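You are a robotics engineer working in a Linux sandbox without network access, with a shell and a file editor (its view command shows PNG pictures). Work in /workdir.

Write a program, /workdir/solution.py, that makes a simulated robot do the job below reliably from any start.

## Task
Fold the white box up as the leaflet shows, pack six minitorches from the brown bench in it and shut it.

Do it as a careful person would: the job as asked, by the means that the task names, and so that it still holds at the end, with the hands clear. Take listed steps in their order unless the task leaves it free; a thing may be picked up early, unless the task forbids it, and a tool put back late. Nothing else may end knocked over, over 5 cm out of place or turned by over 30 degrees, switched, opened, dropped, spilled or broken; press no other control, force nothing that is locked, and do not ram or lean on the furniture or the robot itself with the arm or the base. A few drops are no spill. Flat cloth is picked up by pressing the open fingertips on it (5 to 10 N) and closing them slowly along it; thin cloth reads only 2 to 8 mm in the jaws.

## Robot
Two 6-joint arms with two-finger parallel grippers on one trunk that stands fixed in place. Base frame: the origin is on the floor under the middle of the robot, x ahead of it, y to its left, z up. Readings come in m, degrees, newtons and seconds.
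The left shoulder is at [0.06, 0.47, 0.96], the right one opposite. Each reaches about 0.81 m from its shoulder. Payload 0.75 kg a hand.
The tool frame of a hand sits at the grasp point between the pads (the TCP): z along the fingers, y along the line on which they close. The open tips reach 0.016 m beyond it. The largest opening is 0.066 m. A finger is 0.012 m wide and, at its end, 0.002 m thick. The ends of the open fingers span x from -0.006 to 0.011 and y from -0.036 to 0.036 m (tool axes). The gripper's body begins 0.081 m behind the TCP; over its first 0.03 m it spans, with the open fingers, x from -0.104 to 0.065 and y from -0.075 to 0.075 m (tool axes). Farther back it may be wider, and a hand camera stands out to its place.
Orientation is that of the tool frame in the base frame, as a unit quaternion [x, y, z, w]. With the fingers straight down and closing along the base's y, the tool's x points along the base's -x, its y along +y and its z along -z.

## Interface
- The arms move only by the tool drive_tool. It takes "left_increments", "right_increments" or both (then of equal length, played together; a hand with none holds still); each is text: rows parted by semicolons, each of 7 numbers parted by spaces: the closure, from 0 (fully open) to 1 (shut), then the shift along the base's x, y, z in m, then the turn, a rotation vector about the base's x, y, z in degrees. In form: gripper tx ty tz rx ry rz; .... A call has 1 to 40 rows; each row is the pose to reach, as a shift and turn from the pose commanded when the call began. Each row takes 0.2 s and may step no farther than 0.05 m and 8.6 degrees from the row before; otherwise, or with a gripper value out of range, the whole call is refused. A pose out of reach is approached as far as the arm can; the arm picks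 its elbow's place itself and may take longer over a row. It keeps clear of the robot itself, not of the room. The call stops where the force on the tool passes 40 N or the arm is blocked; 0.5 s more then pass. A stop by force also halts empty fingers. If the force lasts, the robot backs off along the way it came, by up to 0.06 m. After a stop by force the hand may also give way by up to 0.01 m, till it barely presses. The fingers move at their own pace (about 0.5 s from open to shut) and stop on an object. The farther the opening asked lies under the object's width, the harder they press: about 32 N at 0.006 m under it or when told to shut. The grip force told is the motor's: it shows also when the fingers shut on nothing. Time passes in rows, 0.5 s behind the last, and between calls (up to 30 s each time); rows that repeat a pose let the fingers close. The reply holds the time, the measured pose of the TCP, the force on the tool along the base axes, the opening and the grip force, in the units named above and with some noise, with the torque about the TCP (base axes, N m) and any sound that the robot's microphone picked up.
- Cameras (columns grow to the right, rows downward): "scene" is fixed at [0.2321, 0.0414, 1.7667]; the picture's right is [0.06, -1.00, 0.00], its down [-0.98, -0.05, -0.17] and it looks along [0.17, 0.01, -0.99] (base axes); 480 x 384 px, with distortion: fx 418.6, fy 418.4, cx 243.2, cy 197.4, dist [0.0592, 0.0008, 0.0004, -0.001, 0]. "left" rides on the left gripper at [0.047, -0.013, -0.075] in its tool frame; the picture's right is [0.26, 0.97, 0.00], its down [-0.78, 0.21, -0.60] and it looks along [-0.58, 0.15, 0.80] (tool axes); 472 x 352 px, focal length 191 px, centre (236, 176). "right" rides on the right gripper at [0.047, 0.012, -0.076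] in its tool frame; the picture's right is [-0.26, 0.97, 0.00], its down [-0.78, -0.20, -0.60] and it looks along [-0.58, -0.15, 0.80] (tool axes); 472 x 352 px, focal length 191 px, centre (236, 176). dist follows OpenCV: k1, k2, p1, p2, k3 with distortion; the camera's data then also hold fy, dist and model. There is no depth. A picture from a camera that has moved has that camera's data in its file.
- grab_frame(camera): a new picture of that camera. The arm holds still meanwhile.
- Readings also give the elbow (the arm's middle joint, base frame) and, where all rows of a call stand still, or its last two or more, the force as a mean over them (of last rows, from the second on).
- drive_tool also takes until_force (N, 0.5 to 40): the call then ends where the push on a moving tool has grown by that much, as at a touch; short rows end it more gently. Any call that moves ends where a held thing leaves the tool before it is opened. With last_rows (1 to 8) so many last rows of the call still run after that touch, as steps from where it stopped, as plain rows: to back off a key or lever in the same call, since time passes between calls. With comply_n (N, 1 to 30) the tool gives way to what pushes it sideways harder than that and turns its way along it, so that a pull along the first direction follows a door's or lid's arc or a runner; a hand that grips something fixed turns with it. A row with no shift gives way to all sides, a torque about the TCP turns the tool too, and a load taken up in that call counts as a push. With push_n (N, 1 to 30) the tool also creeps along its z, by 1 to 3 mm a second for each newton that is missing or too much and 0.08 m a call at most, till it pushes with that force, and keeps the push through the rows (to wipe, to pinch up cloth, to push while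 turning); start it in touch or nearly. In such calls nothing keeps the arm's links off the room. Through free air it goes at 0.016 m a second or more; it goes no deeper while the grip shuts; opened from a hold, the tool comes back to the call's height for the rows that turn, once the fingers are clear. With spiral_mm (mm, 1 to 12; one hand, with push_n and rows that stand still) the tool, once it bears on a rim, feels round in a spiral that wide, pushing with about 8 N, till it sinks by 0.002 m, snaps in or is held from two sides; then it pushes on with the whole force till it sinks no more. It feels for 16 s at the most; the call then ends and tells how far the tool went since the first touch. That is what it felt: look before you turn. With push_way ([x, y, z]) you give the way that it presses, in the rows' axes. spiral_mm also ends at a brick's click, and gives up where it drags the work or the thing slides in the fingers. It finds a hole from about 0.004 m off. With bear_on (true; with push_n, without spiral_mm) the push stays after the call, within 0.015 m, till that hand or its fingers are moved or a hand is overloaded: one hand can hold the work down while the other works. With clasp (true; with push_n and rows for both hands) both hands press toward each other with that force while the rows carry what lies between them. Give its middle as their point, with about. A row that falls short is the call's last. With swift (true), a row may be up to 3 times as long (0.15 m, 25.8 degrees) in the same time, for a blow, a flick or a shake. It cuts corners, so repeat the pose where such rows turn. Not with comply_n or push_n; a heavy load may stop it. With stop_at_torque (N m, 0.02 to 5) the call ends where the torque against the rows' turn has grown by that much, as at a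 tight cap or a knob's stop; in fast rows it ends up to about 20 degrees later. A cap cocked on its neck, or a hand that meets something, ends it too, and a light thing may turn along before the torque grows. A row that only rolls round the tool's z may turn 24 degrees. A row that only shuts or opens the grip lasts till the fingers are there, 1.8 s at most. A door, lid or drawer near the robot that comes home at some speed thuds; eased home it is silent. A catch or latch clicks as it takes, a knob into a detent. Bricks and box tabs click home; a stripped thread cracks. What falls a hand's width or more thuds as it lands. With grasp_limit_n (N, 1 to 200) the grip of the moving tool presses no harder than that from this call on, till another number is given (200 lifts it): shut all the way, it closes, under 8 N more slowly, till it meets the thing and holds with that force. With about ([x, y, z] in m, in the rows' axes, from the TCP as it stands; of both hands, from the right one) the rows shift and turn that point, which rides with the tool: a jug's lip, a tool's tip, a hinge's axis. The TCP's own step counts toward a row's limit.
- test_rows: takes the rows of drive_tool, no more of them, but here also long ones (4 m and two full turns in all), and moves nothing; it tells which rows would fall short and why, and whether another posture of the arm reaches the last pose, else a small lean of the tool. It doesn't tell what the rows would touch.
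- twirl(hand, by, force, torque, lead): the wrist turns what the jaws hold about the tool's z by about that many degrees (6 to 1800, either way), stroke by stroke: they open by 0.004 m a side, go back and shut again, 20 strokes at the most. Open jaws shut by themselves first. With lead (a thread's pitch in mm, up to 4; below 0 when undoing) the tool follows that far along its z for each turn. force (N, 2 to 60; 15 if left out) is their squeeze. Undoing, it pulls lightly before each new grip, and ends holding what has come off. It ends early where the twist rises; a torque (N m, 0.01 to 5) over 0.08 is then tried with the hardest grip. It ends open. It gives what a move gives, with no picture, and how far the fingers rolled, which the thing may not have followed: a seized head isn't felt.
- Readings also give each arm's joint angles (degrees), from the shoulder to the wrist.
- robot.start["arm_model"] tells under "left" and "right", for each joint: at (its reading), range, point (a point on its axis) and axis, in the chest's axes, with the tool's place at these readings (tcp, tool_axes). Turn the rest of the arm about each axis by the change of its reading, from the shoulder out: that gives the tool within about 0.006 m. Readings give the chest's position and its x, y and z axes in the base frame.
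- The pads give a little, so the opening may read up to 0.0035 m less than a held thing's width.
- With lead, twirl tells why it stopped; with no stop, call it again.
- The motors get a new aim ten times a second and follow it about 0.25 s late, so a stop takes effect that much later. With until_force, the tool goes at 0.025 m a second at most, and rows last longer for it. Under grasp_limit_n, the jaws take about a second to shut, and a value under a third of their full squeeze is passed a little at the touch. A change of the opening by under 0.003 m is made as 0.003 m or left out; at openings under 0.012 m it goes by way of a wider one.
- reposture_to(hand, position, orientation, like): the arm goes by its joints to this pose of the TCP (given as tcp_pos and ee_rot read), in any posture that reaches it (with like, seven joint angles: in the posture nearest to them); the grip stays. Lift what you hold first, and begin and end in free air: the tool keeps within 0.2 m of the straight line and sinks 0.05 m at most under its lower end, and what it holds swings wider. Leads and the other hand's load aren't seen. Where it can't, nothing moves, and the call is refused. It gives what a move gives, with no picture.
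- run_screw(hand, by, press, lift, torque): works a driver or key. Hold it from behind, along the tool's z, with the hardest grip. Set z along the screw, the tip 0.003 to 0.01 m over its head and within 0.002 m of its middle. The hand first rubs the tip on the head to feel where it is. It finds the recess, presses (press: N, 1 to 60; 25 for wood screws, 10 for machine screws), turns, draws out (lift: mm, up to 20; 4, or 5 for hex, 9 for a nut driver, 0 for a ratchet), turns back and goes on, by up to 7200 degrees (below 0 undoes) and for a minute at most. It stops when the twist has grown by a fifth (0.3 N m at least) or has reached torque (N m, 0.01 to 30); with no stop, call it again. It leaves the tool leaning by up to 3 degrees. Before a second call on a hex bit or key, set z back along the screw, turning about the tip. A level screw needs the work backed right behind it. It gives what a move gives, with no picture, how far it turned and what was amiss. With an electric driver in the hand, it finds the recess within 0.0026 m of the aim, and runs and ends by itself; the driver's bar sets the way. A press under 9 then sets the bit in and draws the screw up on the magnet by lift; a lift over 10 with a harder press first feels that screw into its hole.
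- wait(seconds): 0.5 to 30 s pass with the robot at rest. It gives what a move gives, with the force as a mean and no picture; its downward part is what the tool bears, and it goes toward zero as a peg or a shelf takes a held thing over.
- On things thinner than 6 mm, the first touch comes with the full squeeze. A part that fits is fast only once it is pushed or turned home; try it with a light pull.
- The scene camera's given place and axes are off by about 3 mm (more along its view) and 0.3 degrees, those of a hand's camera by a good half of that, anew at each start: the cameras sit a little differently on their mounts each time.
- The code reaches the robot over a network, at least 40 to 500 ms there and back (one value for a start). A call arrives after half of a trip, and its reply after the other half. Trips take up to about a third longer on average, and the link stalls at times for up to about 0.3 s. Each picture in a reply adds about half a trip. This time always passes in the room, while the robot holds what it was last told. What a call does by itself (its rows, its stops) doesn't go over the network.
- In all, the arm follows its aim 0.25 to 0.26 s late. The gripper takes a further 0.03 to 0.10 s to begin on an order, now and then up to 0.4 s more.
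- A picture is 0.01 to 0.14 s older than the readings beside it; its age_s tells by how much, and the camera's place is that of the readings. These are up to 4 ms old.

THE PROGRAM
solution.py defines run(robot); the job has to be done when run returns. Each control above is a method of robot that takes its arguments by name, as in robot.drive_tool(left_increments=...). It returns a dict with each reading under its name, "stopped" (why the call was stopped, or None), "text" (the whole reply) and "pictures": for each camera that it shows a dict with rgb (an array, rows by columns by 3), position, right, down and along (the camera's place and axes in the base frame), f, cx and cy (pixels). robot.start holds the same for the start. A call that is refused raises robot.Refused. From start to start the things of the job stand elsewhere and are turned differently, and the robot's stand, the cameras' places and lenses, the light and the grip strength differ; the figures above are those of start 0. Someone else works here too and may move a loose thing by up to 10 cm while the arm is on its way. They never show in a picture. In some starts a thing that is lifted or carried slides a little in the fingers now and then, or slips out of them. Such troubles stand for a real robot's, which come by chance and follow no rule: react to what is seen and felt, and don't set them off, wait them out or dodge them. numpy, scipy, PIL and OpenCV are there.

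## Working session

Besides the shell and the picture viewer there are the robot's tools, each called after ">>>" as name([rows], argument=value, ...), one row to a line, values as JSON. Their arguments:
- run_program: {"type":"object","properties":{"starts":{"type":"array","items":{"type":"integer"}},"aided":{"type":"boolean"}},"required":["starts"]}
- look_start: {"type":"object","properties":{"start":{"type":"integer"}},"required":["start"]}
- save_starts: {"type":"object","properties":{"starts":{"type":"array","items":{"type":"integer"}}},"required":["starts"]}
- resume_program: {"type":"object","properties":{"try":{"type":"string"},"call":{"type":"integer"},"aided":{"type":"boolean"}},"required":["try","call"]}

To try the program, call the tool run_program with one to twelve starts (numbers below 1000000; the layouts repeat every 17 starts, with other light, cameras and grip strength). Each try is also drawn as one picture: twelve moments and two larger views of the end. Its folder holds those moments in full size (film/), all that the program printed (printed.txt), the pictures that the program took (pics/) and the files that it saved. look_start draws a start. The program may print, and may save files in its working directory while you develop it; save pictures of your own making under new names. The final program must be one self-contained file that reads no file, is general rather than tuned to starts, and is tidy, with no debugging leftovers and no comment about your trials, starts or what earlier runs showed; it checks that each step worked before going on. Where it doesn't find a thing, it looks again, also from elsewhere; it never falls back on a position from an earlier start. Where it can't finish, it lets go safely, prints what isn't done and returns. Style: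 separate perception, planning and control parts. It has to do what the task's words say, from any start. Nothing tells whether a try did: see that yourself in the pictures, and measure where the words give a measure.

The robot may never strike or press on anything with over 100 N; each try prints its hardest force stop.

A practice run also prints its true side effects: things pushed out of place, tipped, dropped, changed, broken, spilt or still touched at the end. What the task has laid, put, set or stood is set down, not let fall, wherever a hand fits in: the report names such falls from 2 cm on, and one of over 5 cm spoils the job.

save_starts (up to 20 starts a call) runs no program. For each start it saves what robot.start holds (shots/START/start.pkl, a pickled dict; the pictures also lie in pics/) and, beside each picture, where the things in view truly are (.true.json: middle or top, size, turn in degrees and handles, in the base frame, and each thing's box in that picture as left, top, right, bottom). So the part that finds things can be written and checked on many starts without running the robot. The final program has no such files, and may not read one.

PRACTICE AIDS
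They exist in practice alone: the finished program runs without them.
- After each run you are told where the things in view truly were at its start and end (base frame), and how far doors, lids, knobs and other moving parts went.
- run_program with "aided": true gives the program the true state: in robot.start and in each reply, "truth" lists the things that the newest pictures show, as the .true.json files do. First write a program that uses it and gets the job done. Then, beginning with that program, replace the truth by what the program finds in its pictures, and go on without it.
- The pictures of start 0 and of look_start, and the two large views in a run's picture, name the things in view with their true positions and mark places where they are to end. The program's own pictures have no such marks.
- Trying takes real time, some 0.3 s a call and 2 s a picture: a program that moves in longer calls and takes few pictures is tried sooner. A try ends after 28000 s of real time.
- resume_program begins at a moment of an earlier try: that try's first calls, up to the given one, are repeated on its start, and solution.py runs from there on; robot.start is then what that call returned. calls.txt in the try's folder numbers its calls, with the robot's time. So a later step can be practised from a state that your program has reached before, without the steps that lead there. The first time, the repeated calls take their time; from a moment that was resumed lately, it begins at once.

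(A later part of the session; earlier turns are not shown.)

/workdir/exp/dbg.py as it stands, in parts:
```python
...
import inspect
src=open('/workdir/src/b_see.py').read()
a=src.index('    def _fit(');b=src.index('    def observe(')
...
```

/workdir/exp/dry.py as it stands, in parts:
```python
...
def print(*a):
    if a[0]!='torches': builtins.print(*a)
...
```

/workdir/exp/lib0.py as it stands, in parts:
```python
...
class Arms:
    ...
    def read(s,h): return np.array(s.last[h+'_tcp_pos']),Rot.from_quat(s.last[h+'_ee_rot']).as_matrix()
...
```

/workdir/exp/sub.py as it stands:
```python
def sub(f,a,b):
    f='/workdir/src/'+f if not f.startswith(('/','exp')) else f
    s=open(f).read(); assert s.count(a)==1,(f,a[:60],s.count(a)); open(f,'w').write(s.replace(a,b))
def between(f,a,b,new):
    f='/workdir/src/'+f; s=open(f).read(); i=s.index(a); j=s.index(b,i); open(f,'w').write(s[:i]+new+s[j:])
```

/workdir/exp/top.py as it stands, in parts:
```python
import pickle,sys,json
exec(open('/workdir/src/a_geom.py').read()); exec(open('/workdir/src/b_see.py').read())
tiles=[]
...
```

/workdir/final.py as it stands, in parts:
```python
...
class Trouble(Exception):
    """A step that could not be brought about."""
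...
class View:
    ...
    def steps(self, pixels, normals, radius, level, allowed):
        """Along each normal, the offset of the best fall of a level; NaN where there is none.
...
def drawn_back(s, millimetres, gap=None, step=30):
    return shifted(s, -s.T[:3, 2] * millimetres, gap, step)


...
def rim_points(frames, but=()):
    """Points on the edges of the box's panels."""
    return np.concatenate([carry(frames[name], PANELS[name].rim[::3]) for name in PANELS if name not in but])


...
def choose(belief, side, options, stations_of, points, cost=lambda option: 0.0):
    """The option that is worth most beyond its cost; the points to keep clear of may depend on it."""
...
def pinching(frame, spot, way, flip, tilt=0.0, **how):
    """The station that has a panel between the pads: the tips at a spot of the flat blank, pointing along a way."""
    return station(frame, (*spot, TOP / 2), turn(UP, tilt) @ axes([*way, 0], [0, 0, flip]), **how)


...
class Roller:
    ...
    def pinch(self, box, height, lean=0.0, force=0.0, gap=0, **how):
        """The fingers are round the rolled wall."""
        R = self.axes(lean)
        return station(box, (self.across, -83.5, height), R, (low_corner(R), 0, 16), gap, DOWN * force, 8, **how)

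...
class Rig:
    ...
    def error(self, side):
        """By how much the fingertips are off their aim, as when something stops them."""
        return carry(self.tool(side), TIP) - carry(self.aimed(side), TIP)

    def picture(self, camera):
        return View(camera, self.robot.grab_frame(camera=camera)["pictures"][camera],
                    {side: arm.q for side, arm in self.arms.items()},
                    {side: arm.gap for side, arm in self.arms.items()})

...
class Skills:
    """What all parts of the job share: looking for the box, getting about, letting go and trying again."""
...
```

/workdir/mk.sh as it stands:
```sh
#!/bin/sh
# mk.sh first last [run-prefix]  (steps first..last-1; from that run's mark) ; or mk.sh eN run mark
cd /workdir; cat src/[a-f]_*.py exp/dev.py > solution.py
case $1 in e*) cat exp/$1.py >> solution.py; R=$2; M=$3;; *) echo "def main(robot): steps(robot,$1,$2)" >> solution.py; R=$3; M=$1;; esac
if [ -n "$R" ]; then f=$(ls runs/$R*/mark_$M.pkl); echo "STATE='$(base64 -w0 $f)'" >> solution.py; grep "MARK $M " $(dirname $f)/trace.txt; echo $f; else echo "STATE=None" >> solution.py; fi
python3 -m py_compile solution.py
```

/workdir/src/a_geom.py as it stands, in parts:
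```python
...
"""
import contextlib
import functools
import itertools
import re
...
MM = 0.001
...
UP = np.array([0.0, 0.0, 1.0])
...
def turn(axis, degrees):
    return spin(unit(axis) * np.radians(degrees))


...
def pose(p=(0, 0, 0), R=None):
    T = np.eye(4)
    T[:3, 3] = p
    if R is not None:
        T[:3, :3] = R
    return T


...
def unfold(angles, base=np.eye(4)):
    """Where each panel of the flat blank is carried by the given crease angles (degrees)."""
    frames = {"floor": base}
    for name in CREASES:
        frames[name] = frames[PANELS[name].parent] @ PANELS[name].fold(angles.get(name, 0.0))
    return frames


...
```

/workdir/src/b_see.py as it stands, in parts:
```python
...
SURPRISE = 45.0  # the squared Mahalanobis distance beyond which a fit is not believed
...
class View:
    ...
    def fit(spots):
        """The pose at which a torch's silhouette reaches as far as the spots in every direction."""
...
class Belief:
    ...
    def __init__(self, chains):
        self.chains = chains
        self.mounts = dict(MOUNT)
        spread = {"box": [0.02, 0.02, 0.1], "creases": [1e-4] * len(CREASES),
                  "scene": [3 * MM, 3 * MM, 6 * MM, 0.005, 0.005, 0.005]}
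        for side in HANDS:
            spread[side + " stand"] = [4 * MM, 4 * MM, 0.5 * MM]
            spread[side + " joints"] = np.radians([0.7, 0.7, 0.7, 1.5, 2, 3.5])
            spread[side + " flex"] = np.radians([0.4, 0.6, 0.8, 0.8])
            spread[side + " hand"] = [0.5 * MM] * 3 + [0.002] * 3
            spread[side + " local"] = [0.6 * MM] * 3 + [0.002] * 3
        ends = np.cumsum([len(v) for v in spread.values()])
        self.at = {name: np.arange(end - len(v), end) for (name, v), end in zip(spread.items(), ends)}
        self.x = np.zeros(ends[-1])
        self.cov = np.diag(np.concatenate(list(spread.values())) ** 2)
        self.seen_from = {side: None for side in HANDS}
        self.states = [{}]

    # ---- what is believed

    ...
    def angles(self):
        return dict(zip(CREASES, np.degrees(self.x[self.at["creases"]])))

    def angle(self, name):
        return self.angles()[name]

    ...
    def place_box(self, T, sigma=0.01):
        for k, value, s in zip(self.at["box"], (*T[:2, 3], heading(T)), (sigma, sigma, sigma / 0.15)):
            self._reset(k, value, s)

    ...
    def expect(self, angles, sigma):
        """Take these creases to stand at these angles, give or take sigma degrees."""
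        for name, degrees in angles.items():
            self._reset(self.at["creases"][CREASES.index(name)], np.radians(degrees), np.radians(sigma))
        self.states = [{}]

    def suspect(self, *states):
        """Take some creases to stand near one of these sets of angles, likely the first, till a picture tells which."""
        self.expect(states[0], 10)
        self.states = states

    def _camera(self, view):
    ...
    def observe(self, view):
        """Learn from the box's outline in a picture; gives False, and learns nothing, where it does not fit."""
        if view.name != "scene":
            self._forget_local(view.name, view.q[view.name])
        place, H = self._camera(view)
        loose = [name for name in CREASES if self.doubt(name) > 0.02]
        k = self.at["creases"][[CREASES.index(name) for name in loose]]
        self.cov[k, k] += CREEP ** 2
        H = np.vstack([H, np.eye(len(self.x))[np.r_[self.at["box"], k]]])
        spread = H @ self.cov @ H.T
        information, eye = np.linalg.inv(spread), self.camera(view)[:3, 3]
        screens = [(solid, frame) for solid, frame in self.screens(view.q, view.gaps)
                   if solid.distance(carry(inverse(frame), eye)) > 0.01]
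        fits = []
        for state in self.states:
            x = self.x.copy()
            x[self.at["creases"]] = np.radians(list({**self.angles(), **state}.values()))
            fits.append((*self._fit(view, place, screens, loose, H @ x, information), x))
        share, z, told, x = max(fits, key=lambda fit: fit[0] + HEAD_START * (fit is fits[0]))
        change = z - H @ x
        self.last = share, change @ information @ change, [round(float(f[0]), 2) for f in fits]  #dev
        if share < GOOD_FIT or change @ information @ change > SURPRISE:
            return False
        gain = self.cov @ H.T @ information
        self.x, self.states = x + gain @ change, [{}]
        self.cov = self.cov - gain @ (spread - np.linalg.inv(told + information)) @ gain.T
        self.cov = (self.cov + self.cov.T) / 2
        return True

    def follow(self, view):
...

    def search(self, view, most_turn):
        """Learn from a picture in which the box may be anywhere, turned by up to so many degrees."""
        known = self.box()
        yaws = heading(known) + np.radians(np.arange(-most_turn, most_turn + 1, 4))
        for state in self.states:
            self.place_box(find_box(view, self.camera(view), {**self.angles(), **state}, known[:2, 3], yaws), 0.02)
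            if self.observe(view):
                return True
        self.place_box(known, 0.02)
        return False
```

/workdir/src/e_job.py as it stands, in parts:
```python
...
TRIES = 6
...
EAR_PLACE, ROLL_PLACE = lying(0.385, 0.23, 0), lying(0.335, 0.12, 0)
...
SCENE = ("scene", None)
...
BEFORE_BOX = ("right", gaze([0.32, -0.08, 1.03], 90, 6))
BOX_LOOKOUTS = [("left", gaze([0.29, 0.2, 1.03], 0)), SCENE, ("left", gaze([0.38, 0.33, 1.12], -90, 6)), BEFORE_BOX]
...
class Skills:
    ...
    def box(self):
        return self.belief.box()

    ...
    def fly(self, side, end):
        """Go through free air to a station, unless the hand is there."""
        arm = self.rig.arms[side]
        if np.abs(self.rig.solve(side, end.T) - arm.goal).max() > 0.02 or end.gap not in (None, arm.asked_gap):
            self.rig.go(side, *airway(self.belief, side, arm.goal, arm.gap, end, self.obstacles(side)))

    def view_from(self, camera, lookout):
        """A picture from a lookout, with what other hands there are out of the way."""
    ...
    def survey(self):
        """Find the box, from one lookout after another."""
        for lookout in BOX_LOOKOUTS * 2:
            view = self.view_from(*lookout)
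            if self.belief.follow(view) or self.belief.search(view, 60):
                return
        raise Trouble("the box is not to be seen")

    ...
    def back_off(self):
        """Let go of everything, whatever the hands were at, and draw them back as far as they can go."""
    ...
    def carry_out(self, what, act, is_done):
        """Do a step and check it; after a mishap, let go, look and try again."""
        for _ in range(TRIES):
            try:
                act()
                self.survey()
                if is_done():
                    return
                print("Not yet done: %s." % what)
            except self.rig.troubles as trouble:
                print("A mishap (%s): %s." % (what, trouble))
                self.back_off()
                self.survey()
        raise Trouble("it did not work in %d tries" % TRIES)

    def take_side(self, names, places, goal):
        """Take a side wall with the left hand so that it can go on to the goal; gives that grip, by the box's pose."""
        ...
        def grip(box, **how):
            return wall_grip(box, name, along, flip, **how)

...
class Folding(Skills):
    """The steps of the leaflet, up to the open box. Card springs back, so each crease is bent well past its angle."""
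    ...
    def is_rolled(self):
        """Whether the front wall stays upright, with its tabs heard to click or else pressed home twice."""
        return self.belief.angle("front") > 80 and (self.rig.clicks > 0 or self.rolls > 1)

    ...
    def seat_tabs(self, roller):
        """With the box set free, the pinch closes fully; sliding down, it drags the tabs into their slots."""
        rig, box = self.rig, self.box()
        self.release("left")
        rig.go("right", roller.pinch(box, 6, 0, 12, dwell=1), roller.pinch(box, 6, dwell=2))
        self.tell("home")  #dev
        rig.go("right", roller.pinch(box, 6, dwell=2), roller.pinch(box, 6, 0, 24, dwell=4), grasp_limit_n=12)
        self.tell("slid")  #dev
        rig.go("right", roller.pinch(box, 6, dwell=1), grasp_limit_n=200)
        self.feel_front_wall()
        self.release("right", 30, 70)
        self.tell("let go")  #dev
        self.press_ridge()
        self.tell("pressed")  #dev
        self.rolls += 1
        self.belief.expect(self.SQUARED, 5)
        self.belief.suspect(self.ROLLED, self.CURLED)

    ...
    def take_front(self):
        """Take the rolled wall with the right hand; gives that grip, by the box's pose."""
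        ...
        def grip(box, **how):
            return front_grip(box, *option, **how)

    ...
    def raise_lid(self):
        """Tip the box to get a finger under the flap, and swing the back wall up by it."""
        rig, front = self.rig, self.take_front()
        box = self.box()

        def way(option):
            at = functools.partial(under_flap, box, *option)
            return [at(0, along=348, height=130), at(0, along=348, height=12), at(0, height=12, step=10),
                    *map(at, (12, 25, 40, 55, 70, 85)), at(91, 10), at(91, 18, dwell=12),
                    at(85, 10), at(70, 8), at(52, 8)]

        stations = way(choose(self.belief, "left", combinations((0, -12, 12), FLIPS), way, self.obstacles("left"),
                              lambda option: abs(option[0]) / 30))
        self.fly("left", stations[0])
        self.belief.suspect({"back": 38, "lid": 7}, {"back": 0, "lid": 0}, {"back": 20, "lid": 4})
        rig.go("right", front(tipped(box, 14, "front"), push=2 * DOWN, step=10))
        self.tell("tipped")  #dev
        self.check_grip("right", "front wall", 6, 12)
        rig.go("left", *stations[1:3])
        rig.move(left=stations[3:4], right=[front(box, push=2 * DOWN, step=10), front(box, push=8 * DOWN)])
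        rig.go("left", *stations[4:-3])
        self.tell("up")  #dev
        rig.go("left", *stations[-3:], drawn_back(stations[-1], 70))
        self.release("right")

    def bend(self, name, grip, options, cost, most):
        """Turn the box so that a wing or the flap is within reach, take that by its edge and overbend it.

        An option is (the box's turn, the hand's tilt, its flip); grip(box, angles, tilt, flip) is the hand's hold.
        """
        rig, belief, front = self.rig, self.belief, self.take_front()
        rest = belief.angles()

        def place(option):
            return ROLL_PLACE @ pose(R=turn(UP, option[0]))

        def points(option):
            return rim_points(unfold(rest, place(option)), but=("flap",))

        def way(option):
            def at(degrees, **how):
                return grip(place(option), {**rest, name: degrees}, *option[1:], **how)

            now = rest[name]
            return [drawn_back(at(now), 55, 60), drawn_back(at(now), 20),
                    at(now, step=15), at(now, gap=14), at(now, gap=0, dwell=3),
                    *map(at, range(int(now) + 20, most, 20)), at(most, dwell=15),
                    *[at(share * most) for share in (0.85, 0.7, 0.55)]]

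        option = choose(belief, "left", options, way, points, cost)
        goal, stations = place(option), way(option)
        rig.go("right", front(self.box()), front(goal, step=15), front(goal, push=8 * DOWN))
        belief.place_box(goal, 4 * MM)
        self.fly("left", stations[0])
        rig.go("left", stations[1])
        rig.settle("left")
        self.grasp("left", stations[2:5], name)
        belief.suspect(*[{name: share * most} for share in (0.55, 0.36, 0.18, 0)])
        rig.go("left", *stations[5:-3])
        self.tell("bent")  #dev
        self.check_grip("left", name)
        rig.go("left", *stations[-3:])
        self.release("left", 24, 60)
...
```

View /workdir/v/a.png

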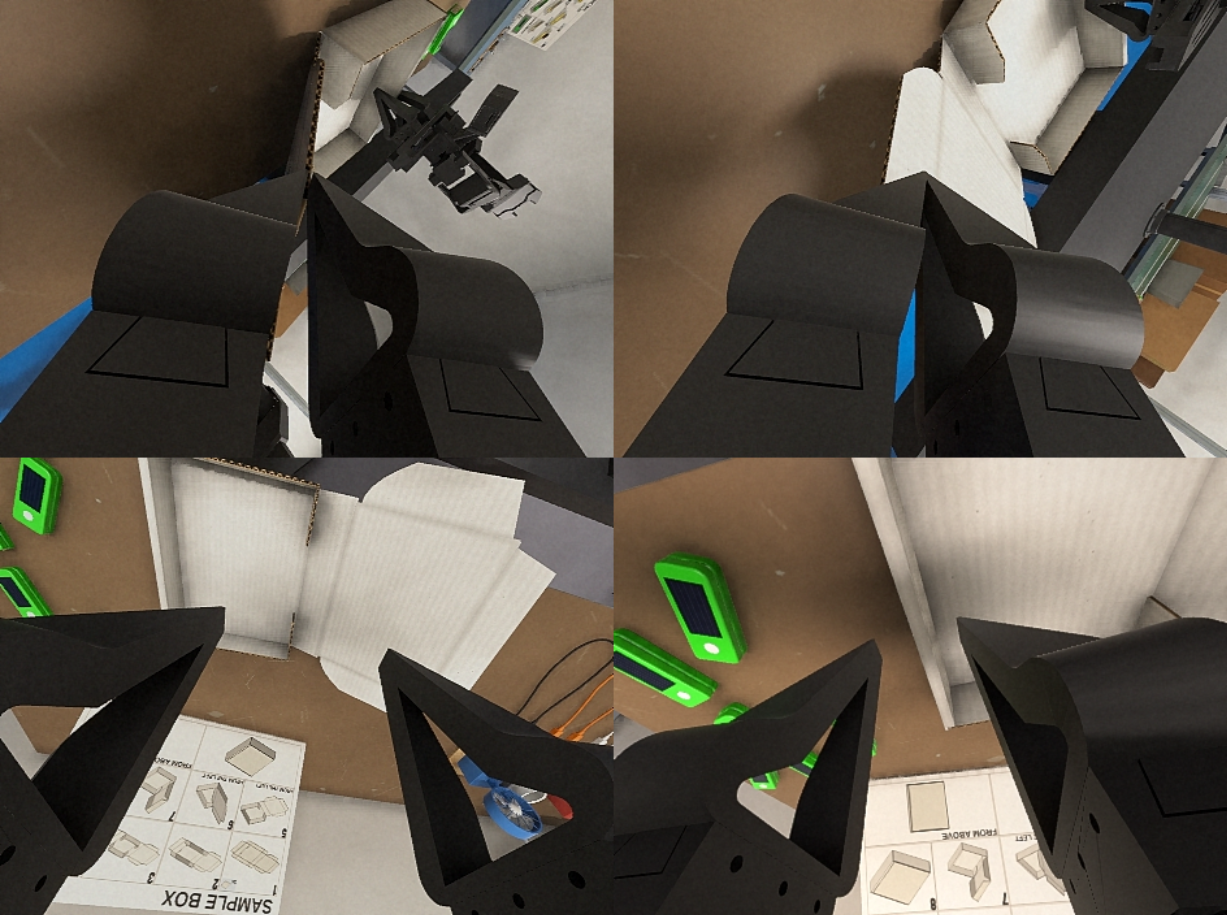

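```bash
cd /workdir && cp -r src src_old6 && python3 - <<'E'
exec(open('exp/sub.py').read())
sub('a_geom.py','import contextlib\n','import contextlib\nimport copy\n')
sub('b_see.py','''        self.states = [{}]

    # ---- what is believed''','''        self.states, self.suspects = [{}], ()

    # ---- what is believed''')
sub('b_see.py','''        self.states = states
''','''        self.states = self.suspects = states
''')
sub('b_see.py','''"""Learn from the box's outline in a picture; gives False, and learns nothing, where it does not fit."""''','''"""Learn from the box's outline in a picture; gives the share found, or 0 and learns nothing if it misfits."""''')
sub('b_see.py','''> SURPRISE:
            return False''','''> SURPRISE:
            return 0.0''')
sub('b_see.py','''        self.cov = (self.cov + self.cov.T) / 2
        return True
''','''        self.cov = (self.cov + self.cov.T) / 2
        return share
''')
sub('b_see.py','''    def search(self, view, most_turn):''','''    def weigh(self, views):
        """Tell anew, by several pictures together, which of the states last suspected is the true one."""
        def shown(state):
            trial = copy.deepcopy(self)
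            trial.expect(state, 10)
            return sum(map(trial.observe, views))

        self.expect(max(({name: self.angle(name) for name in self.suspects[0]}, *self.suspects), key=shown), 10)
        for view in views:
            self.observe(view)

    def search(self, view, most_turn):''')
sub('e_job.py','''        for _ in range(TRIES):
            try:
                act()''','''        self.belief.suspects = ()
        for _ in range(TRIES):
            try:
                act()''')
sub('e_job.py','''                self.back_off()
                self.survey()
        raise''','''                self.back_off()
                self.survey()
            if self.belief.suspects:
                self.belief.weigh([self.view_from(*lookout) for lookout in (SCENE, BEFORE_BOX, BOX_LOOKOUTS[0])])
        raise''')
between('e_job.py','''        rig, belief, front = self.rig, self.belief, self.take_front()
        rest = belief.angles()
''','''        self.fly("left", stations[0])
        rig.go("left", stations[1])''','''        rig, belief, front = self.rig, self.belief, self.take_front()

        def place(option):
            return ROLL_PLACE @ pose(R=turn(UP, option[0]))

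        def points(option):
            return rim_points(unfold(belief.angles(), place(option)), but=("flap",))

        def way(option, box):
            def at(degrees, **how):
                return grip(box, {**belief.angles(), name: degrees}, *option[1:], **how)

            now = belief.angle(name)
            return [drawn_back(at(now), 55, 60), drawn_back(at(now), 20),
                    at(now, step=15), at(now, gap=14), at(now, gap=0, dwell=3),
                    *map(at, range(int(now) + 20, most, 20)), at(most, dwell=15),
                    *[at(share * most) for share in (0.85, 0.7, 0.55)]]

        option = choose(belief, "left", options, lambda option: way(option, place(option)), points, cost)
        goal, lag = place(option), rig.error("right")
        rig.go("right", front(self.box()), front(goal, step=15), front(goal, push=8 * DOWN))
        belief.place_box(pose(rig.error("right") - lag) @ goal, 4 * MM)
        belief.observe(rig.picture("left"))
        stations = way(option, self.box())
''')
E
sed -n '/def bend/,/def fold_wing/p' src/e_job.py; awk 'length>120 && !/#dev$/' src/*.py; sed -n 150,200p runs/071_start112/calls.txt | tr '\n' ';'
```

```text
    def bend(self, name, grip, options, cost, most):
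        """Turn the box so that a wing or the flap is within reach, take that by its edge and overbend it.

        An option is (the box's turn, the hand's tilt, its flip); grip(box, angles, tilt, flip) is the hand's hold.
        """
        rig, belief, front = self.rig, self.belief, self.take_front()

        def place(option):
            return ROLL_PLACE @ pose(R=turn(UP, option[0]))

        def points(option):
            return rim_points(unfold(belief.angles(), place(option)), but=("flap",))

        def way(option, box):
            def at(degrees, **how):
                return grip(box, {**belief.angles(), name: degrees}, *option[1:], **how)

            now = belief.angle(name)
            return [drawn_back(at(now), 55, 60), drawn_back(at(now), 20),
                    at(now, step=15), at(now, gap=14), at(now, gap=0, dwell=3),
                    *map(at, range(int(now) + 20, most, 20)), at(most, dwell=15),
                    *[at(share * most) for share in (0.85, 0.7, 0.55)]]

        option = choose(belief, "left", options, lambda option: way(option, place(option)), points, cost)
        goal, lag = place(option), rig.error("right")
        rig.go("right", front(self.box()), front(goal, step=15), front(goal, push=8 * DOWN))
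        belief.place_box(pose(rig.error("right") - lag) @ goal, 4 * MM)
        belief.observe(rig.picture("left"))
        stations = way(option, self.box())
        self.fly("left", stations[0])
        rig.go("left", stations[1])
        rig.settle("left")
        self.grasp("left", stations[2:5], name)
        belief.suspect(*[{name: share * most} for share in (0.55, 0.36, 0.18, 0)])
        rig.go("left", *stations[5:-3])
        self.tell("bent")  #dev
        self.check_grip("left", name)
        rig.go("left", *stations[-3:])
        self.release("left", 24, 60)
        belief.expect({name: 0.55 * most}, 3)
        for other, sigma in (("back", 3), ("lid", 3), ("flap", 7)):
            belief.expect({other: belief.angle(other)}, sigma)
        rig.go("right", front(goal), front(ROLL_PLACE, step=15))
        belief.place_box(ROLL_PLACE, 4 * MM)
        self.release("right")

    def fold_wing(self, name):
150 404.7 s grab_frame;151 408.2 s drive_tool;152 409.5 s drive_tool;153 413.7 s drive_tool;154 421.2 s drive_tool;155 429.9 s drive_tool;156 431.9 s drive_tool;157 433.9 s drive_tool;158 436.2 s drive_tool;159 439.6 s drive_tool;160 442.2 s drive_tool;161 444.8 s drive_tool;162 446.8 s drive_tool;163 449.3 s drive_tool;164 451.7 s drive_tool;165 453.7 s drive_tool;166 454.6 s reposture_to;167 460.6 s drive_tool;168 461.4 s reposture_to;169 465.0 s drive_tool;170 465.1 s grab_frame;171 466.5 s grab_frame;172 473.4 s drive_tool;173 473.6 s grab_frame;174 477.5 s drive_tool;175 480.5 s drive_tool;176 481.8 s drive_tool;177 483.8 s drive_tool;178 485.2 s drive_tool;179 491.8 s drive_tool;180 494.6 s drive_tool;181 497.0 s drive_tool;182 503.6 s drive_tool;183 505.6 s drive_tool;184 505.7 s grab_frame;185 512.9 s drive_tool;186 513.0 s grab_frame;187 517.3 s drive_tool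;188 518.8 s drive_tool;189 525.7 s drive_tool;190 526.7 s drive_tool;191 529.5 s drive_tool;192 538.1 s drive_tool;193 540.4 s drive_tool;194 543.4 s drive_tool;195 545.2 s drive_tool;196 546.4 s drive_tool;197 549.0 s drive_tool;198 555.6 s drive_tool;199 559.4 s drive_tool;200 559.5 s grab_frame;
```

```bash
cd /workdir && grep -c "click" runs/070*/trace.txt runs/072*/trace.txt | tr '\n' ' '; echo; awk '/STEP 8/,/STEP 9/' runs/072_start112/trace.txt | cut -c1-200; grep -h click runs/070*/trace.txt | cut -c1-150 | sed 's/#[0-9]* //' | sort | uniq -c
cat > solution.py <<'E'
def run(robot):
    s=robot.start
    print(s['text'][:1500])
E
```

```text
runs/070_start100/trace.txt:1 runs/070_start101/trace.txt:1 runs/070_start102/trace.txt:1 runs/070_start103/trace.txt:1 runs/070_start104/trace.txt:1 runs/070_start105/trace.txt:1 runs/070_start106/trace.txt:1 runs/070_start107/trace.txt:1 runs/070_start108/trace.txt:1 runs/070_start109/trace.txt:1 runs/070_start110/trace.txt:1 runs/070_start111/trace.txt:1 runs/072_start112/trace.txt:1 runs/072_start115/trace.txt:1 runs/072_start122/trace.txt:1 
STEP 8 roll the inner wall in 400s
  see#149 left ok 0.97 x0  d(-6 1 0) front39/38 NS65 NFE77 NBE93/91 FS67/67 FFE76/78 FBE93/92
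#150 408s took far side l[102  35  15] e[1 0 1] g1.9/29 F0 | 337 118 742 y-1 t0 front37 NBE91 FFE84 FS89 FBE92
#153 421s swept l[102  35  14] e[0 0 1] g1.9/29 F18 r[-14 -71  49] e[-9  1  4] g51.2/0 F12 | 336 120 741 y-1 t0 NFE135 NS81 inner12 front92 ridge72 FFE117 FS89 FBE92
#155 431s dithered l[101  35  15] e[0 0 1] g1.9/28 F19 r[ -9 -70  48] e[-4  2 -2] g49.0/0 F-4 | 336 119 741 y-1 t0 NFE90 NS88 inner7 front86 ridge86 FFE89 FS90 FBE92
#156 433s astride l[101  35  15] e[0 0 1] g1.9/28 F19 r[ -7 -70  28] e[-2  1  0] g43.2/0 F8 | 336 119 741 y-1 t0 NFE90 NS90 inner28 front88 ridge98 FFE90 FS90 FBE92
#158 439s pinched l[102  35  14] e[1 0 1] g1.9/29 F19 r[ -6 -83   9] e[-1  1  2] g9.9/22 F-0 | 337 119 741 y-1 t0 NFE90 NS88 inner108 front90 ridge70 FFE90 FS90 FBE92
#160 443s home l[101  35  95] e[0 0 1] g29.8/0 F-6 r[ -4 -82  11] e[1 1 3] g8.3/30 F-4 | 338 120 743 y-1 t1 NFE90 NS88 inner106 front90 ridge74 FFE90 FS89 FBE92
   #161 SAYS ['heard: click, click']
#161 446s slid l[102  35  95] e[0 0 2] g29.8/0 F-4 r[ -5 -83   5] e[ 0  0 -3] g9.0/12 F25 | 337 119 742 y-1 t0 NFE90 NS89 inner100 front90 ridge81 FFE90 FS89 FBE92
#163 450s let go l[102  34  97] e[ 1 -1  3] g29.8/0 F-4 r[-24 -85  75] e[ 0 -1  0] g30.1/0 F-4 | 337 119 742 y-1 t0 NFE90 NS89 inner99 front90 ridge80 FFE90 FS89 FBE92
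#167 460s pressed l[103  34  99] e[ 2 -1  5] g29.8/0 F-3 r[ -1 -79  80] e[-1  1  0] g0.0/23 F-6 | 337 120 741 y-1 t0 NFE90 NS89 inner90 front89 ridge89 FFE90 FS89 FBE92
  see#170 left ok 0.96 x0 [0.96, 0.95] d(-6 1 0) front89 ridge90/89 inner90/90 NS88/89 NFE90/90 NBE93/91 FS89/89 FFE90 FBE93/92
MARK 9 170
STEP 9 raise the back wall and the lid 470s
     12    SAYS ['heard: click, click']
```

>>> resume_program(try="071_start112", call=163)

```text
start 112: the program ran to its end; ended at 449 s after 0 calls; force stops 1, the hardest at 40 N; side effects: sample box is still touched; sample box front is still touched; sample box inner is still touched; picture: runs/076_start112/film.png
truly, at the start (base frame, m): white box middle [0.441, 0.169, 0.741], turned -2.0 degrees; minitorch middle [0.594, -0.131, 0.749], turned -19.0 degrees; white box inside top [0.441, 0.171, 0.743], turned -2.0 degrees; minitorch middle [0.325, -0.145, 0.749], turned 14.0 degrees; minitorch middle [0.563, -0.066, 0.749], turned -7.0 degrees; minitorch middle [0.319, -0.052, 0.749], turned 4.0 degrees; minitorch middle [0.415, -0.059, 0.749], turned -1.0 degrees; minitorch middle [0.457, -0.12, 0.749], turned 10.0 degrees; white box left front ear middle [0.311, 0.062, 0.741], turned to -0.0 degrees (shut 90.0, open 0.0); white box left side middle [0.316, 0.174, 0.741], turned to 0.0 degrees (shut 90.0, open 0.0); white box inner wall middle [0.435, 0.004, 0.741], turned to -0.0 degrees (shut 90.0, open 0.0); white box front wall middle [0.437, 0.058, 0.741], turned to -0.0 degrees (shut 90.0, open 0.0); white box wall top middle [0.436, 0.031, 0.741], turned to -0.0 degrees (shut 90.0, open 0.0); white box left back ear middle [0.32, 0.284, 0.741], turned to 0.0 degrees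 (shut 90.0, open 0.0); white box back wall middle [0.446, 0.28, 0.741], turned to -0.0 degrees (shut 90.0, open 0.0); white box right front ear middle [0.562, 0.052, 0.741], turned to -0.0 degrees (shut 90.0, open 0.0)
truly, at the end (base frame, m): white box middle [0.335, 0.117, 0.742], turned -1.0 degrees; minitorch middle [0.594, -0.131, 0.749], turned -19.0 degrees; white box inside top [0.335, 0.118, 0.743], turned -1.0 degrees; minitorch middle [0.325, -0.145, 0.749], turned 14.0 degrees; minitorch middle [0.563, -0.066, 0.749], turned -7.0 degrees; minitorch middle [0.319, -0.052, 0.749], turned 4.0 degrees; minitorch middle [0.415, -0.059, 0.749], turned -1.0 degrees; minitorch middle [0.457, -0.12, 0.749], turned 10.0 degrees; white box front wall middle [0.333, 0.03, 0.766], turned to 89.6 degrees (shut 90.0, open 0.0); white box inner wall middle [0.333, 0.036, 0.767], turned to 99.4 degrees (shut 90.0, open 0.0); white box wall top middle [0.333, 0.033, 0.79], turned to 81.0 degrees (shut 90.0, open 0.0); white box left front ear middle [0.261, 0.034, 0.766], turned to 89.6 degrees (shut 90.0, open 0.0); white box right front ear middle [0.406, 0.032, 0.766], turned to 89.6 degrees (shut 90.0, open 0.0); white box right side middle [0.437, 0.115, 0.766], turned to 88.7 degrees (shut 90.0, open 0.0); white box right back ear middle [0.411, 0.198, 0.766], turned to 92.0 degrees (shut 90.0, open 0.0); white box left side middle [0.233, 0.118, 0.766], turned to 88.7 degrees (shut 90.0, open 0.0)
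truly, parts that move: white box left front ear turns from 90 (shut) to 0 (open) degrees: -0 at the start, -0.1 to 140 on the way, 89.6 at the end; white box left side turns from 90 (shut) to 0 (open) degrees: 0 at the start, 0 to 122.4 on the way, 88.7 at the end; white box inner wall turns from 90 (shut) to 0 (open) degrees: -0 at the start, -0 to 106 on the way, 99.4 at the end; white box front wall turns from 90 (shut) to 0 (open) degrees: -0 at the start, -1.5 to 91.6 on the way, 89.6 at the end; white box wall top turns from 90 (shut) to 0 (open) degrees: -0 at the start, -0.2 to 97.5 on the way, 81 at the end; white box left back ear turns from 90 (shut) to 0 (open) degrees: 0 at the start, 0 to 160.4 on the way, 91.2 at the end; white box back wall turns from 90 (shut) to 0 (open) degrees: -0 at the start, -0.3 to 2.2 on the way, 0.1 at the end; white box right front ear turns from 90 (shut) to 0 (open) degrees: -0 at the start, -0.4 to 140.8 on the way, 89.6 at the end
time_s: 449.3
left_tcp_pos: [0.439, 0.1475, 0.8506]
left_ee_rot: [-0.681, 0.732, -0.015, 0.024]
left_wrist_force: [-2.8, 2.1, 0.3]
left_mean force: [2.25, -1.47, -4.85]
left_wrist_torque: [-0.11, -0.06, 0.0]
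left_finger_gap: 0.0298
left_grasp_force: 0.1
left_joint angles: [41.4, 34.2, 0.0, 80.4, -2.9, 63.5, 128.5]
left_elbow: [0.2229, 0.326, 1.1751]
right_tcp_pos: [0.3211, 0.0415, 0.7619]
right_ee_rot: [-0.006, 0.988, 0.009, 0.155]
right_wrist_force: [3.4, 7.1, 1.0]
right_mean force: [4.51, 9.51, 25.21]
right_wrist_torque: [-0.09, 0.21, 0.02]
right_finger_gap: 0.009
right_grasp_force: 12.1
right_joint angles: [68.5, 54.0, 0.0, 63.0, -19.4, 56.7, 77.5]
right_elbow: [0.1619, -0.2119, 1.088]
right joints allow a turn about the tool's z of: [90.0, -250.0]
chest position: [-0.0001, -0.0, 0.9601]
chest axes: [[1.0, 0.0, 0.0], [0.0, 1.0, 0.0], [0.0, 0.0, 1.0]]
heard: click, click
stops so far: 1, the hardest at 40 N
stopped in row 10 (right hand): the force on the tool passed its limit at 40 N (the readings are from after the stop); the commanded pose is now the measured one
```

```bash
cd /workdir && python3 - <<'E'
exec(open('exp/sub.py').read())
sub('e_job.py','''        rig.go("right", roller.pinch(box, 6, dwell=2), roller.pinch(box, 6, 0, 24, dwell=4), grasp_limit_n=12)
''','''        with contextlib.suppress(Trouble):  # a stop by force only means that the wall is down
            rig.go("right", roller.pinch(box, 6, dwell=2), roller.pinch(box, 6, 0, 24, dwell=4), grasp_limit_n=12)
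''')
sub('e_job.py','''with its tabs heard to click or else''','''with both tabs heard to click or else''')
sub('e_job.py','self.rig.clicks > 0 or','self.rig.clicks > 1 or')
E
cat > exp/e80.py <<'E'
# a shallow first grip on each wing and the flap
_wg=wing_grip; SH={'far wing':9,'near wing':9}
def wing_grip(name,box,angles,tilt,flip,**how):
    side=PANELS[name].outward[0]
    return pinching(unfold(angles,box)[name],(side*(130+SH[name]),269),(0,-1),flip,-side*tilt,**how)
_fw=Folding.fold_wing
def fw(self,name):
    try: _fw(self,name)
    finally: SH[name]=0
Folding.fold_wing=fw
def main(robot): steps(robot,10,13)
E
./mk.sh e80 072_start115 10
```

```text
MARK 10 194
runs/072_start115/mark_10.pkl
```

>>> resume_program(try="072_start115", call=194, aided=true)

```text
start 115: the program ran to its end; ended at 801 s after 93 calls; force stops 0; side effects: none; picture: runs/077_start115/film.png
truly, at the start (base frame, m): white box middle [0.459, 0.209, 0.741], turned -22.0 degrees; minitorch middle [0.317, -0.107, 0.749], turned -26.0 degrees; white box inside top [0.46, 0.21, 0.743], turned -22.0 degrees; minitorch middle [0.354, -0.184, 0.749], turned 15.0 degrees; minitorch middle [0.544, -0.228, 0.749], turned -25.0 degrees; minitorch middle [0.448, -0.166, 0.749], turned 18.0 degrees; minitorch middle [0.49, -0.068, 0.749], turned -1.0 degrees; minitorch middle [0.545, -0.153, 0.749], turned 12.0 degrees; white box left front ear middle [0.301, 0.152, 0.741], turned to -0.0 degrees (shut 90.0, open 0.0); white box front wall middle [0.417, 0.106, 0.741], turned to -0.0 degrees (shut 90.0, open 0.0); white box left side middle [0.343, 0.256, 0.741], turned to 0.0 degrees (shut 90.0, open 0.0); white box wall top middle [0.407, 0.081, 0.741],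 turned to -0.0 degrees (shut 90.0, open 0.0); white box inner wall middle [0.397, 0.056, 0.741], turned to -0.0 degrees (shut 90.0, open 0.0); white box left back ear middle [0.385, 0.358, 0.741], turned to 0.0 degrees (shut 90.0, open 0.0); white box right front ear middle [0.533, 0.057, 0.741], turned to -0.0 degrees (shut 90.0, open 0.0); white box back wall middle [0.501, 0.311, 0.741], turned to -0.0 degrees (shut 90.0, open 0.0)
truly, at the end (base frame, m): white box middle [0.338, 0.122, 0.741], turned 0.0 degrees; minitorch middle [0.317, -0.107, 0.749], turned -26.0 degrees; white box inside top [0.338, 0.124, 0.743], turned 0.0 degrees; minitorch middle [0.354, -0.184, 0.749], turned 15.0 degrees; minitorch middle [0.544, -0.228, 0.749], turned -25.0 degrees; minitorch middle [0.448, -0.166, 0.749], turned 18.0 degrees; minitorch middle [0.49, -0.068, 0.749], turned -1.0 degrees; minitorch middle [0.545, -0.153, 0.749], turned 12.0 degrees; white box lid flap middle [0.337, 0.385, 0.872], turned to 68.7 degrees (shut 90.0, open 0.0); white box left lid wing middle [0.239, 0.312, 0.827], turned to 86.7 degrees (shut 90.0, open 0.0); white box lid middle [0.337, 0.319, 0.81], turned to 1.0 degrees (shut 90.0, open 0.0); white box right lid wing middle [0.434, 0.312, 0.827], turned to 89.7 degrees (shut 90.0, open 0.0); black plug middle [0.492, 0.68, 0.746], turned -90.0 degrees; white box back wall middle [0.337, 0.23, 0.754], turned to 31.1 degrees (shut 90.0, open 0.0); white box left back ear middle [0.262, 0.205, 0.766], turned to 91.0 degrees (shut 90.0, open 0.0)
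truly, parts that move: white box left front ear turns from 90 (shut) to 0 (open) degrees: -0 at the start, -0.2 to 140.2 on the way, 89.6 at the end; white box front wall turns from 90 (shut) to 0 (open) degrees: -0 at the start, -1.4 to 91.6 on the way, 89.4 at the end; white box left side turns from 90 (shut) to 0 (open) degrees: 0 at the start, 0 to 117.5 on the way, 89 at the end; white box wall top turns from 90 (shut) to 0 (open) degrees: -0 at the start, -0.2 to 96.7 on the way, 84.9 at the end; white box inner wall turns from 90 (shut) to 0 (open) degrees: -0 at the start, -0 to 108.9 on the way, 94.2 at the end; white box left back ear turns from 90 (shut) to 0 (open) degrees: 0 at the start, -0.7 to 161.1 on the way, 91 at the end; white box right front ear turns from 90 (shut) to 0 (open) degrees: -0 at the start, -0.7 to 140.8 on the way, 89.6 at the end; white box back wall turns from 90 (shut) to 0 (open) degrees: -0 at the start, -0.4 to 34.9 on the way, 31.1 at the end
A mishap (fold in the far wing): the left hand does not hold the far wing.
A mishap (fold in the near wing): the left hand does not hold the near wing.
The end
```

```bash
cd /workdir && cut -c1-190 $(ls -d runs/* | tail -1)/trace.txt
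```

```text
MARK 10 194
STEP 10 fold in the far wing 540s
  see#196 right ok 1.00 x4  d(-2 -1 0) back33 lid3 NBE92/91 FBE93
#197 551s took front wall r[-10 -83  14] e[0 0 0] g8.5/22 F3 | 336 126 742 y-1 t0 NFE90 front90 NS89 ridge89 inner92 NBE91 FFE90 FS89
  see#199 left ok 0.87 x0  d(-1 -0 -0) back33 lid3 NBE92/91 FBE93
#204 566s took far wing l[138 236 110] e[-1  1  2] g0.0/15 F-6 r[-10 -84  14] e[-2  0  0] g8.5/21 F11 | 334 120 741 y3 t0 NFE90 front90 NS89 ridge89 inner92 FFE90 FS89
A mishap (fold in the far wing): the left hand does not hold the far wing.
  see#209 left ok 0.91 x1  d(-2 -1 -0) back33/35 lid4/1 NBE92/91 FBE93/92
  see#211 right ok 1.00 x0  d(-2 -1 -0) back33 lid4 NBE92/91 FBE93
#212 594s took front wall r[ -9 -81  15] e[1 2 1] g8.5/22 F2 | 337 122 742 y3 t0 NFE90 front90 NS89 ridge87 inner93 NBE91 FFE90 FS89
  see#214 left ok 0.83 x1  d(-2 0 0) back33 lid4 NBE92/91 FBE93
#219 609s took far wing l[129 234 109] e[-1  0  1] g2.0/22 F0 r[-11 -84  15] e[0 1 1] g8.5/22 F10 | 336 121 742 y3 t0 NFE90 front90 NS89 ridge87 inner93 FFE90
#221 620s bent l[ 68 230 117] e[2 1 1] g3.1/22 F5 r[-11 -85  15] e[0 0 1] g8.5/22 F11 | 336 121 742 y3 t0 NFE90 front90 ridge87 inner93 FFE90 flap-13 FW156
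  see#228 left ok 0.89 x0  d(-3 -1 -0) back33/35 lid4/1 NBE92/91 FBE93/92 FW90/90
MARK 11 228
STEP 11 fold in the near wing 638s
  see#230 right ok 1.00 x1  d(-3 -1 -0) back33 lid4 NBE92/91 FBE93 FW90
#231 649s took front wall r[-10 -82  16] e[0 2 2] g8.5/22 F4 | 338 122 742 y0 t0 NFE90 front90 NS89 ridge87 inner94 NBE91 FFE90 FS89
  see#233 left ok 0.90 x1  d(-1 -1 -0) back33 lid3 NBE92/91 FBE93 FW89
#238 663s took near wing l[-140  235  107] e[-1 -1  1] g0.0/17 F2 r[-12 -83  16] e[2 0 2] g8.5/22 F13 | 339 120 742 y-16 t0 NFE90 front90 NS89 ridge87 inner94 FFE90 FS89
A mishap (fold in the near wing): the left hand does not hold the near wing.
  see#243 left ok 0.89 x6  d(-0 -1 -0) back30/31 lid2/0 NBE92/91 FBE92 FW90/90
  see#245 left ok 0.87 x3  d(-1 -1 -0) back30/31 NBE92 FBE91/92 FW90
#246 686s took far side l[101 -34  15] e[-1  1  1] g2.0/22 F0 | 337 120 742 y-16 t0 NFE90 front89 ridge86 inner93 FFE90 back31 FS89 FBE92
  see#250 left ok 0.89 x2  d(-2 -1 0) back30/32 lid3/0 flap2/-1 NBE92/91 FBE92/92 FW90/90
  see#252 right ok 1.00 x0  d(-2 -1 0) back30 lid3 flap2 NBE92/91 FBE92 FW90
#253 706s took front wall r[ -9 -82  15] e[1 2 1] g8.5/22 F2 | 337 122 742 y-1 t0 NFE90 front90 NS89 ridge86 inner94 NBE91 FFE90 FS89
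  see#255 left ok 0.87 x1  d(-1 -1 0) back30 lid2 NBE92/91 FBE92 FW89
#259 718s took near wing l[-131  241   97] e[-1 -1  0] g2.0/22 F4 r[-11 -83  15] e[1 1 1] g8.5/22 F13 | 337 122 741 y-16 t0 NFE90 front90 NS89 ridge86 inner94 FFE90 FS89
#261 729s bent l[-67 237 105] e[-1  0  0] g3.4/22 F1 r[-11 -83  15] e[1 1 1] g8.5/22 F12 | 336 122 742 y-16 t0 NFE90 front90 ridge86 inner94 FFE90 NW151 flap-10
  see#268 left ok 0.83 x1  d(-3 -1 -0) back29/31 lid2/0 flap3/-1 NBE93/91 NW88/87 FBE92/92 FW90/90
MARK 12 268
STEP 12 fold in the flap 748s
  see#270 right ok 1.00 x0  d(-3 -1 -0) back29 lid3 flap3 NBE93/91 NW88 FBE92 FW90
#271 759s took front wall r[-10 -81  15] e[0 2 1] g8.5/22 F3 | 337 121 742 y0 t0 NFE90 front90 NS89 ridge86 inner95 NBE91 FFE90 FS89
  see#273 left ok 0.81 x1  d(-2 -0 -0) back29 lid3 flap3 NBE93/91 NW87 FBE92 FW89
#278 772s took flap l[ -2 278 119] e[-2  0 -1] g2.0/22 F3 r[-11 -84  14] e[-1  0  1] g8.5/22 F14 | 337 121 741 y0 t0 NFE90 front90 NS89 ridge86 inner95 FFE90 flap3
#279 780s bent l[  0 245 126] e[ 0 -2  0] g2.0/22 F3 r[-11 -84  14] e[0 0 0] g8.5/22 F13 | 337 121 742 y0 t0 NFE90 front90 ridge86 inner95 FFE90 lid3 flap123 FW90
  see#286 left ok 0.84 x0  d(-3 -0 -0) back29/31 lid3/1 flap70/69 NBE93/91 NW88/87 FBE92/92 FW89/90
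MARK end 286
The end
```

```bash
cd /workdir && cat > exp/e81.py <<'E'
# slips in the middle of a bend
CUT={'far wing':[0,4],'near wing':[2],'flap':[0,3]}
_go=Rig.go; ARM=[None]
_grasp=Skills.grasp
def grasp(self,side,st,what,*a,**k):
    _grasp(self,side,st,what,*a,**k)
    if CUT.get(what): ARM[0]=CUT[what].pop(0)
Skills.grasp=grasp
def go(self,side,*st,**o):
    if ARM[0] is not None:
        n=ARM[0]; ARM[0]=None
        if n: _go(self,side,*st[:n])
        raise Trouble('injected slip')
    _go(self,side,*st,**o)
Rig.go=go
def main(robot): steps(robot,10,13)
E
./mk.sh e81 072_start115 10
```

```text
MARK 10 194
runs/072_start115/mark_10.pkl
```

>>> resume_program(try="072_start115", call=194, aided=true)

```text
start 115: the program ran to its end; ended at 1046 s after 180 calls; force stops 0; side effects: none; picture: runs/078_start115/film.png
truly, at the start (base frame, m): white box middle [0.459, 0.209, 0.741], turned -22.0 degrees; minitorch middle [0.317, -0.107, 0.749], turned -26.0 degrees; white box inside top [0.46, 0.21, 0.743], turned -22.0 degrees; minitorch middle [0.354, -0.184, 0.749], turned 15.0 degrees; minitorch middle [0.544, -0.228, 0.749], turned -25.0 degrees; minitorch middle [0.448, -0.166, 0.749], turned 18.0 degrees; minitorch middle [0.49, -0.068, 0.749], turned -1.0 degrees; minitorch middle [0.545, -0.153, 0.749], turned 12.0 degrees; white box left front ear middle [0.301, 0.152, 0.741], turned to -0.0 degrees (shut 90.0, open 0.0); white box front wall middle [0.417, 0.106, 0.741], turned to -0.0 degrees (shut 90.0, open 0.0); white box left side middle [0.343, 0.256, 0.741], turned to 0.0 degrees (shut 90.0, open 0.0); white box wall top middle [0.407, 0.081, 0.741], turned to -0.0 degrees (shut 90.0, open 0.0); white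 box inner wall middle [0.397, 0.056, 0.741], turned to -0.0 degrees (shut 90.0, open 0.0); white box left back ear middle [0.385, 0.358, 0.741], turned to 0.0 degrees (shut 90.0, open 0.0); white box right front ear middle [0.533, 0.057, 0.741], turned to -0.0 degrees (shut 90.0, open 0.0); white box back wall middle [0.501, 0.311, 0.741], turned to -0.0 degrees (shut 90.0, open 0.0)
truly, at the end (base frame, m): white box middle [0.337, 0.121, 0.741], turned 0.0 degrees; minitorch middle [0.317, -0.107, 0.749], turned -26.0 degrees; white box inside top [0.337, 0.122, 0.743], turned 0.0 degrees; minitorch middle [0.354, -0.184, 0.749], turned 15.0 degrees; minitorch middle [0.544, -0.228, 0.749], turned -25.0 degrees; minitorch middle [0.448, -0.166, 0.749], turned 18.0 degrees; minitorch middle [0.49, -0.068, 0.749], turned -1.0 degrees; minitorch middle [0.545, -0.153, 0.749], turned 12.0 degrees; white box lid flap middle [0.335, 0.372, 0.885], turned to 68.6 degrees (shut 90.0, open 0.0); white box left lid wing middle [0.239, 0.303, 0.835], turned to 89.4 degrees (shut 90.0, open 0.0); white box lid middle [0.336, 0.312, 0.818], turned to 1.8 degrees (shut 90.0, open 0.0); white box right lid wing middle [0.434, 0.304, 0.835], turned to 87.6 degrees (shut 90.0, open 0.0); black plug middle [0.492, 0.68, 0.746], turned -90.0 degrees; white box back wall middle [0.336, 0.227, 0.755], turned to 35.0 degrees (shut 90.0, open 0.0); white box left back ear middle [0.261, 0.203, 0.766], turned to 90.8 degrees (shut 90.0, open 0.0)
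truly, parts that move: white box left front ear turns from 90 (shut) to 0 (open) degrees: -0 at the start, -0 to -0 on the way, -0 at the end; white box front wall turns from 90 (shut) to 0 (open) degrees: -0 at the start, -0 to 89.6 on the way, 89.4 at the end; white box left side turns from 90 (shut) to 0 (open) degrees: 0 at the start, 0 to 89.2 on the way, 88.9 at the end; white box wall top turns from 90 (shut) to 0 (open) degrees: -0 at the start, -0 to 88.6 on the way, 83.7 at the end; white box inner wall turns from 90 (shut) to 0 (open) degrees: -0 at the start, -0 to 96 on the way, 95.3 at the end; white box left back ear turns from 90 (shut) to 0 (open) degrees: 0 at the start, 0 to 91.3 on the way, 90.8 at the end; white box right front ear turns from 90 (shut) to 0 (open) degrees: -0 at the start, -0 to 89.6 on the way, 89.6 at the end; white box back wall turns from 90 (shut) to 0 (open) degrees: -0 at the start, -0 to 37.2 on the way, 35 at the end
A mishap (fold in the far wing): injected slip.
A mishap (fold in the far wing): injected slip.
A mishap (fold in the near wing): injected slip.
A mishap (fold in the flap): injected slip.
A mishap (fold in the flap): injected slip.
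The end
```

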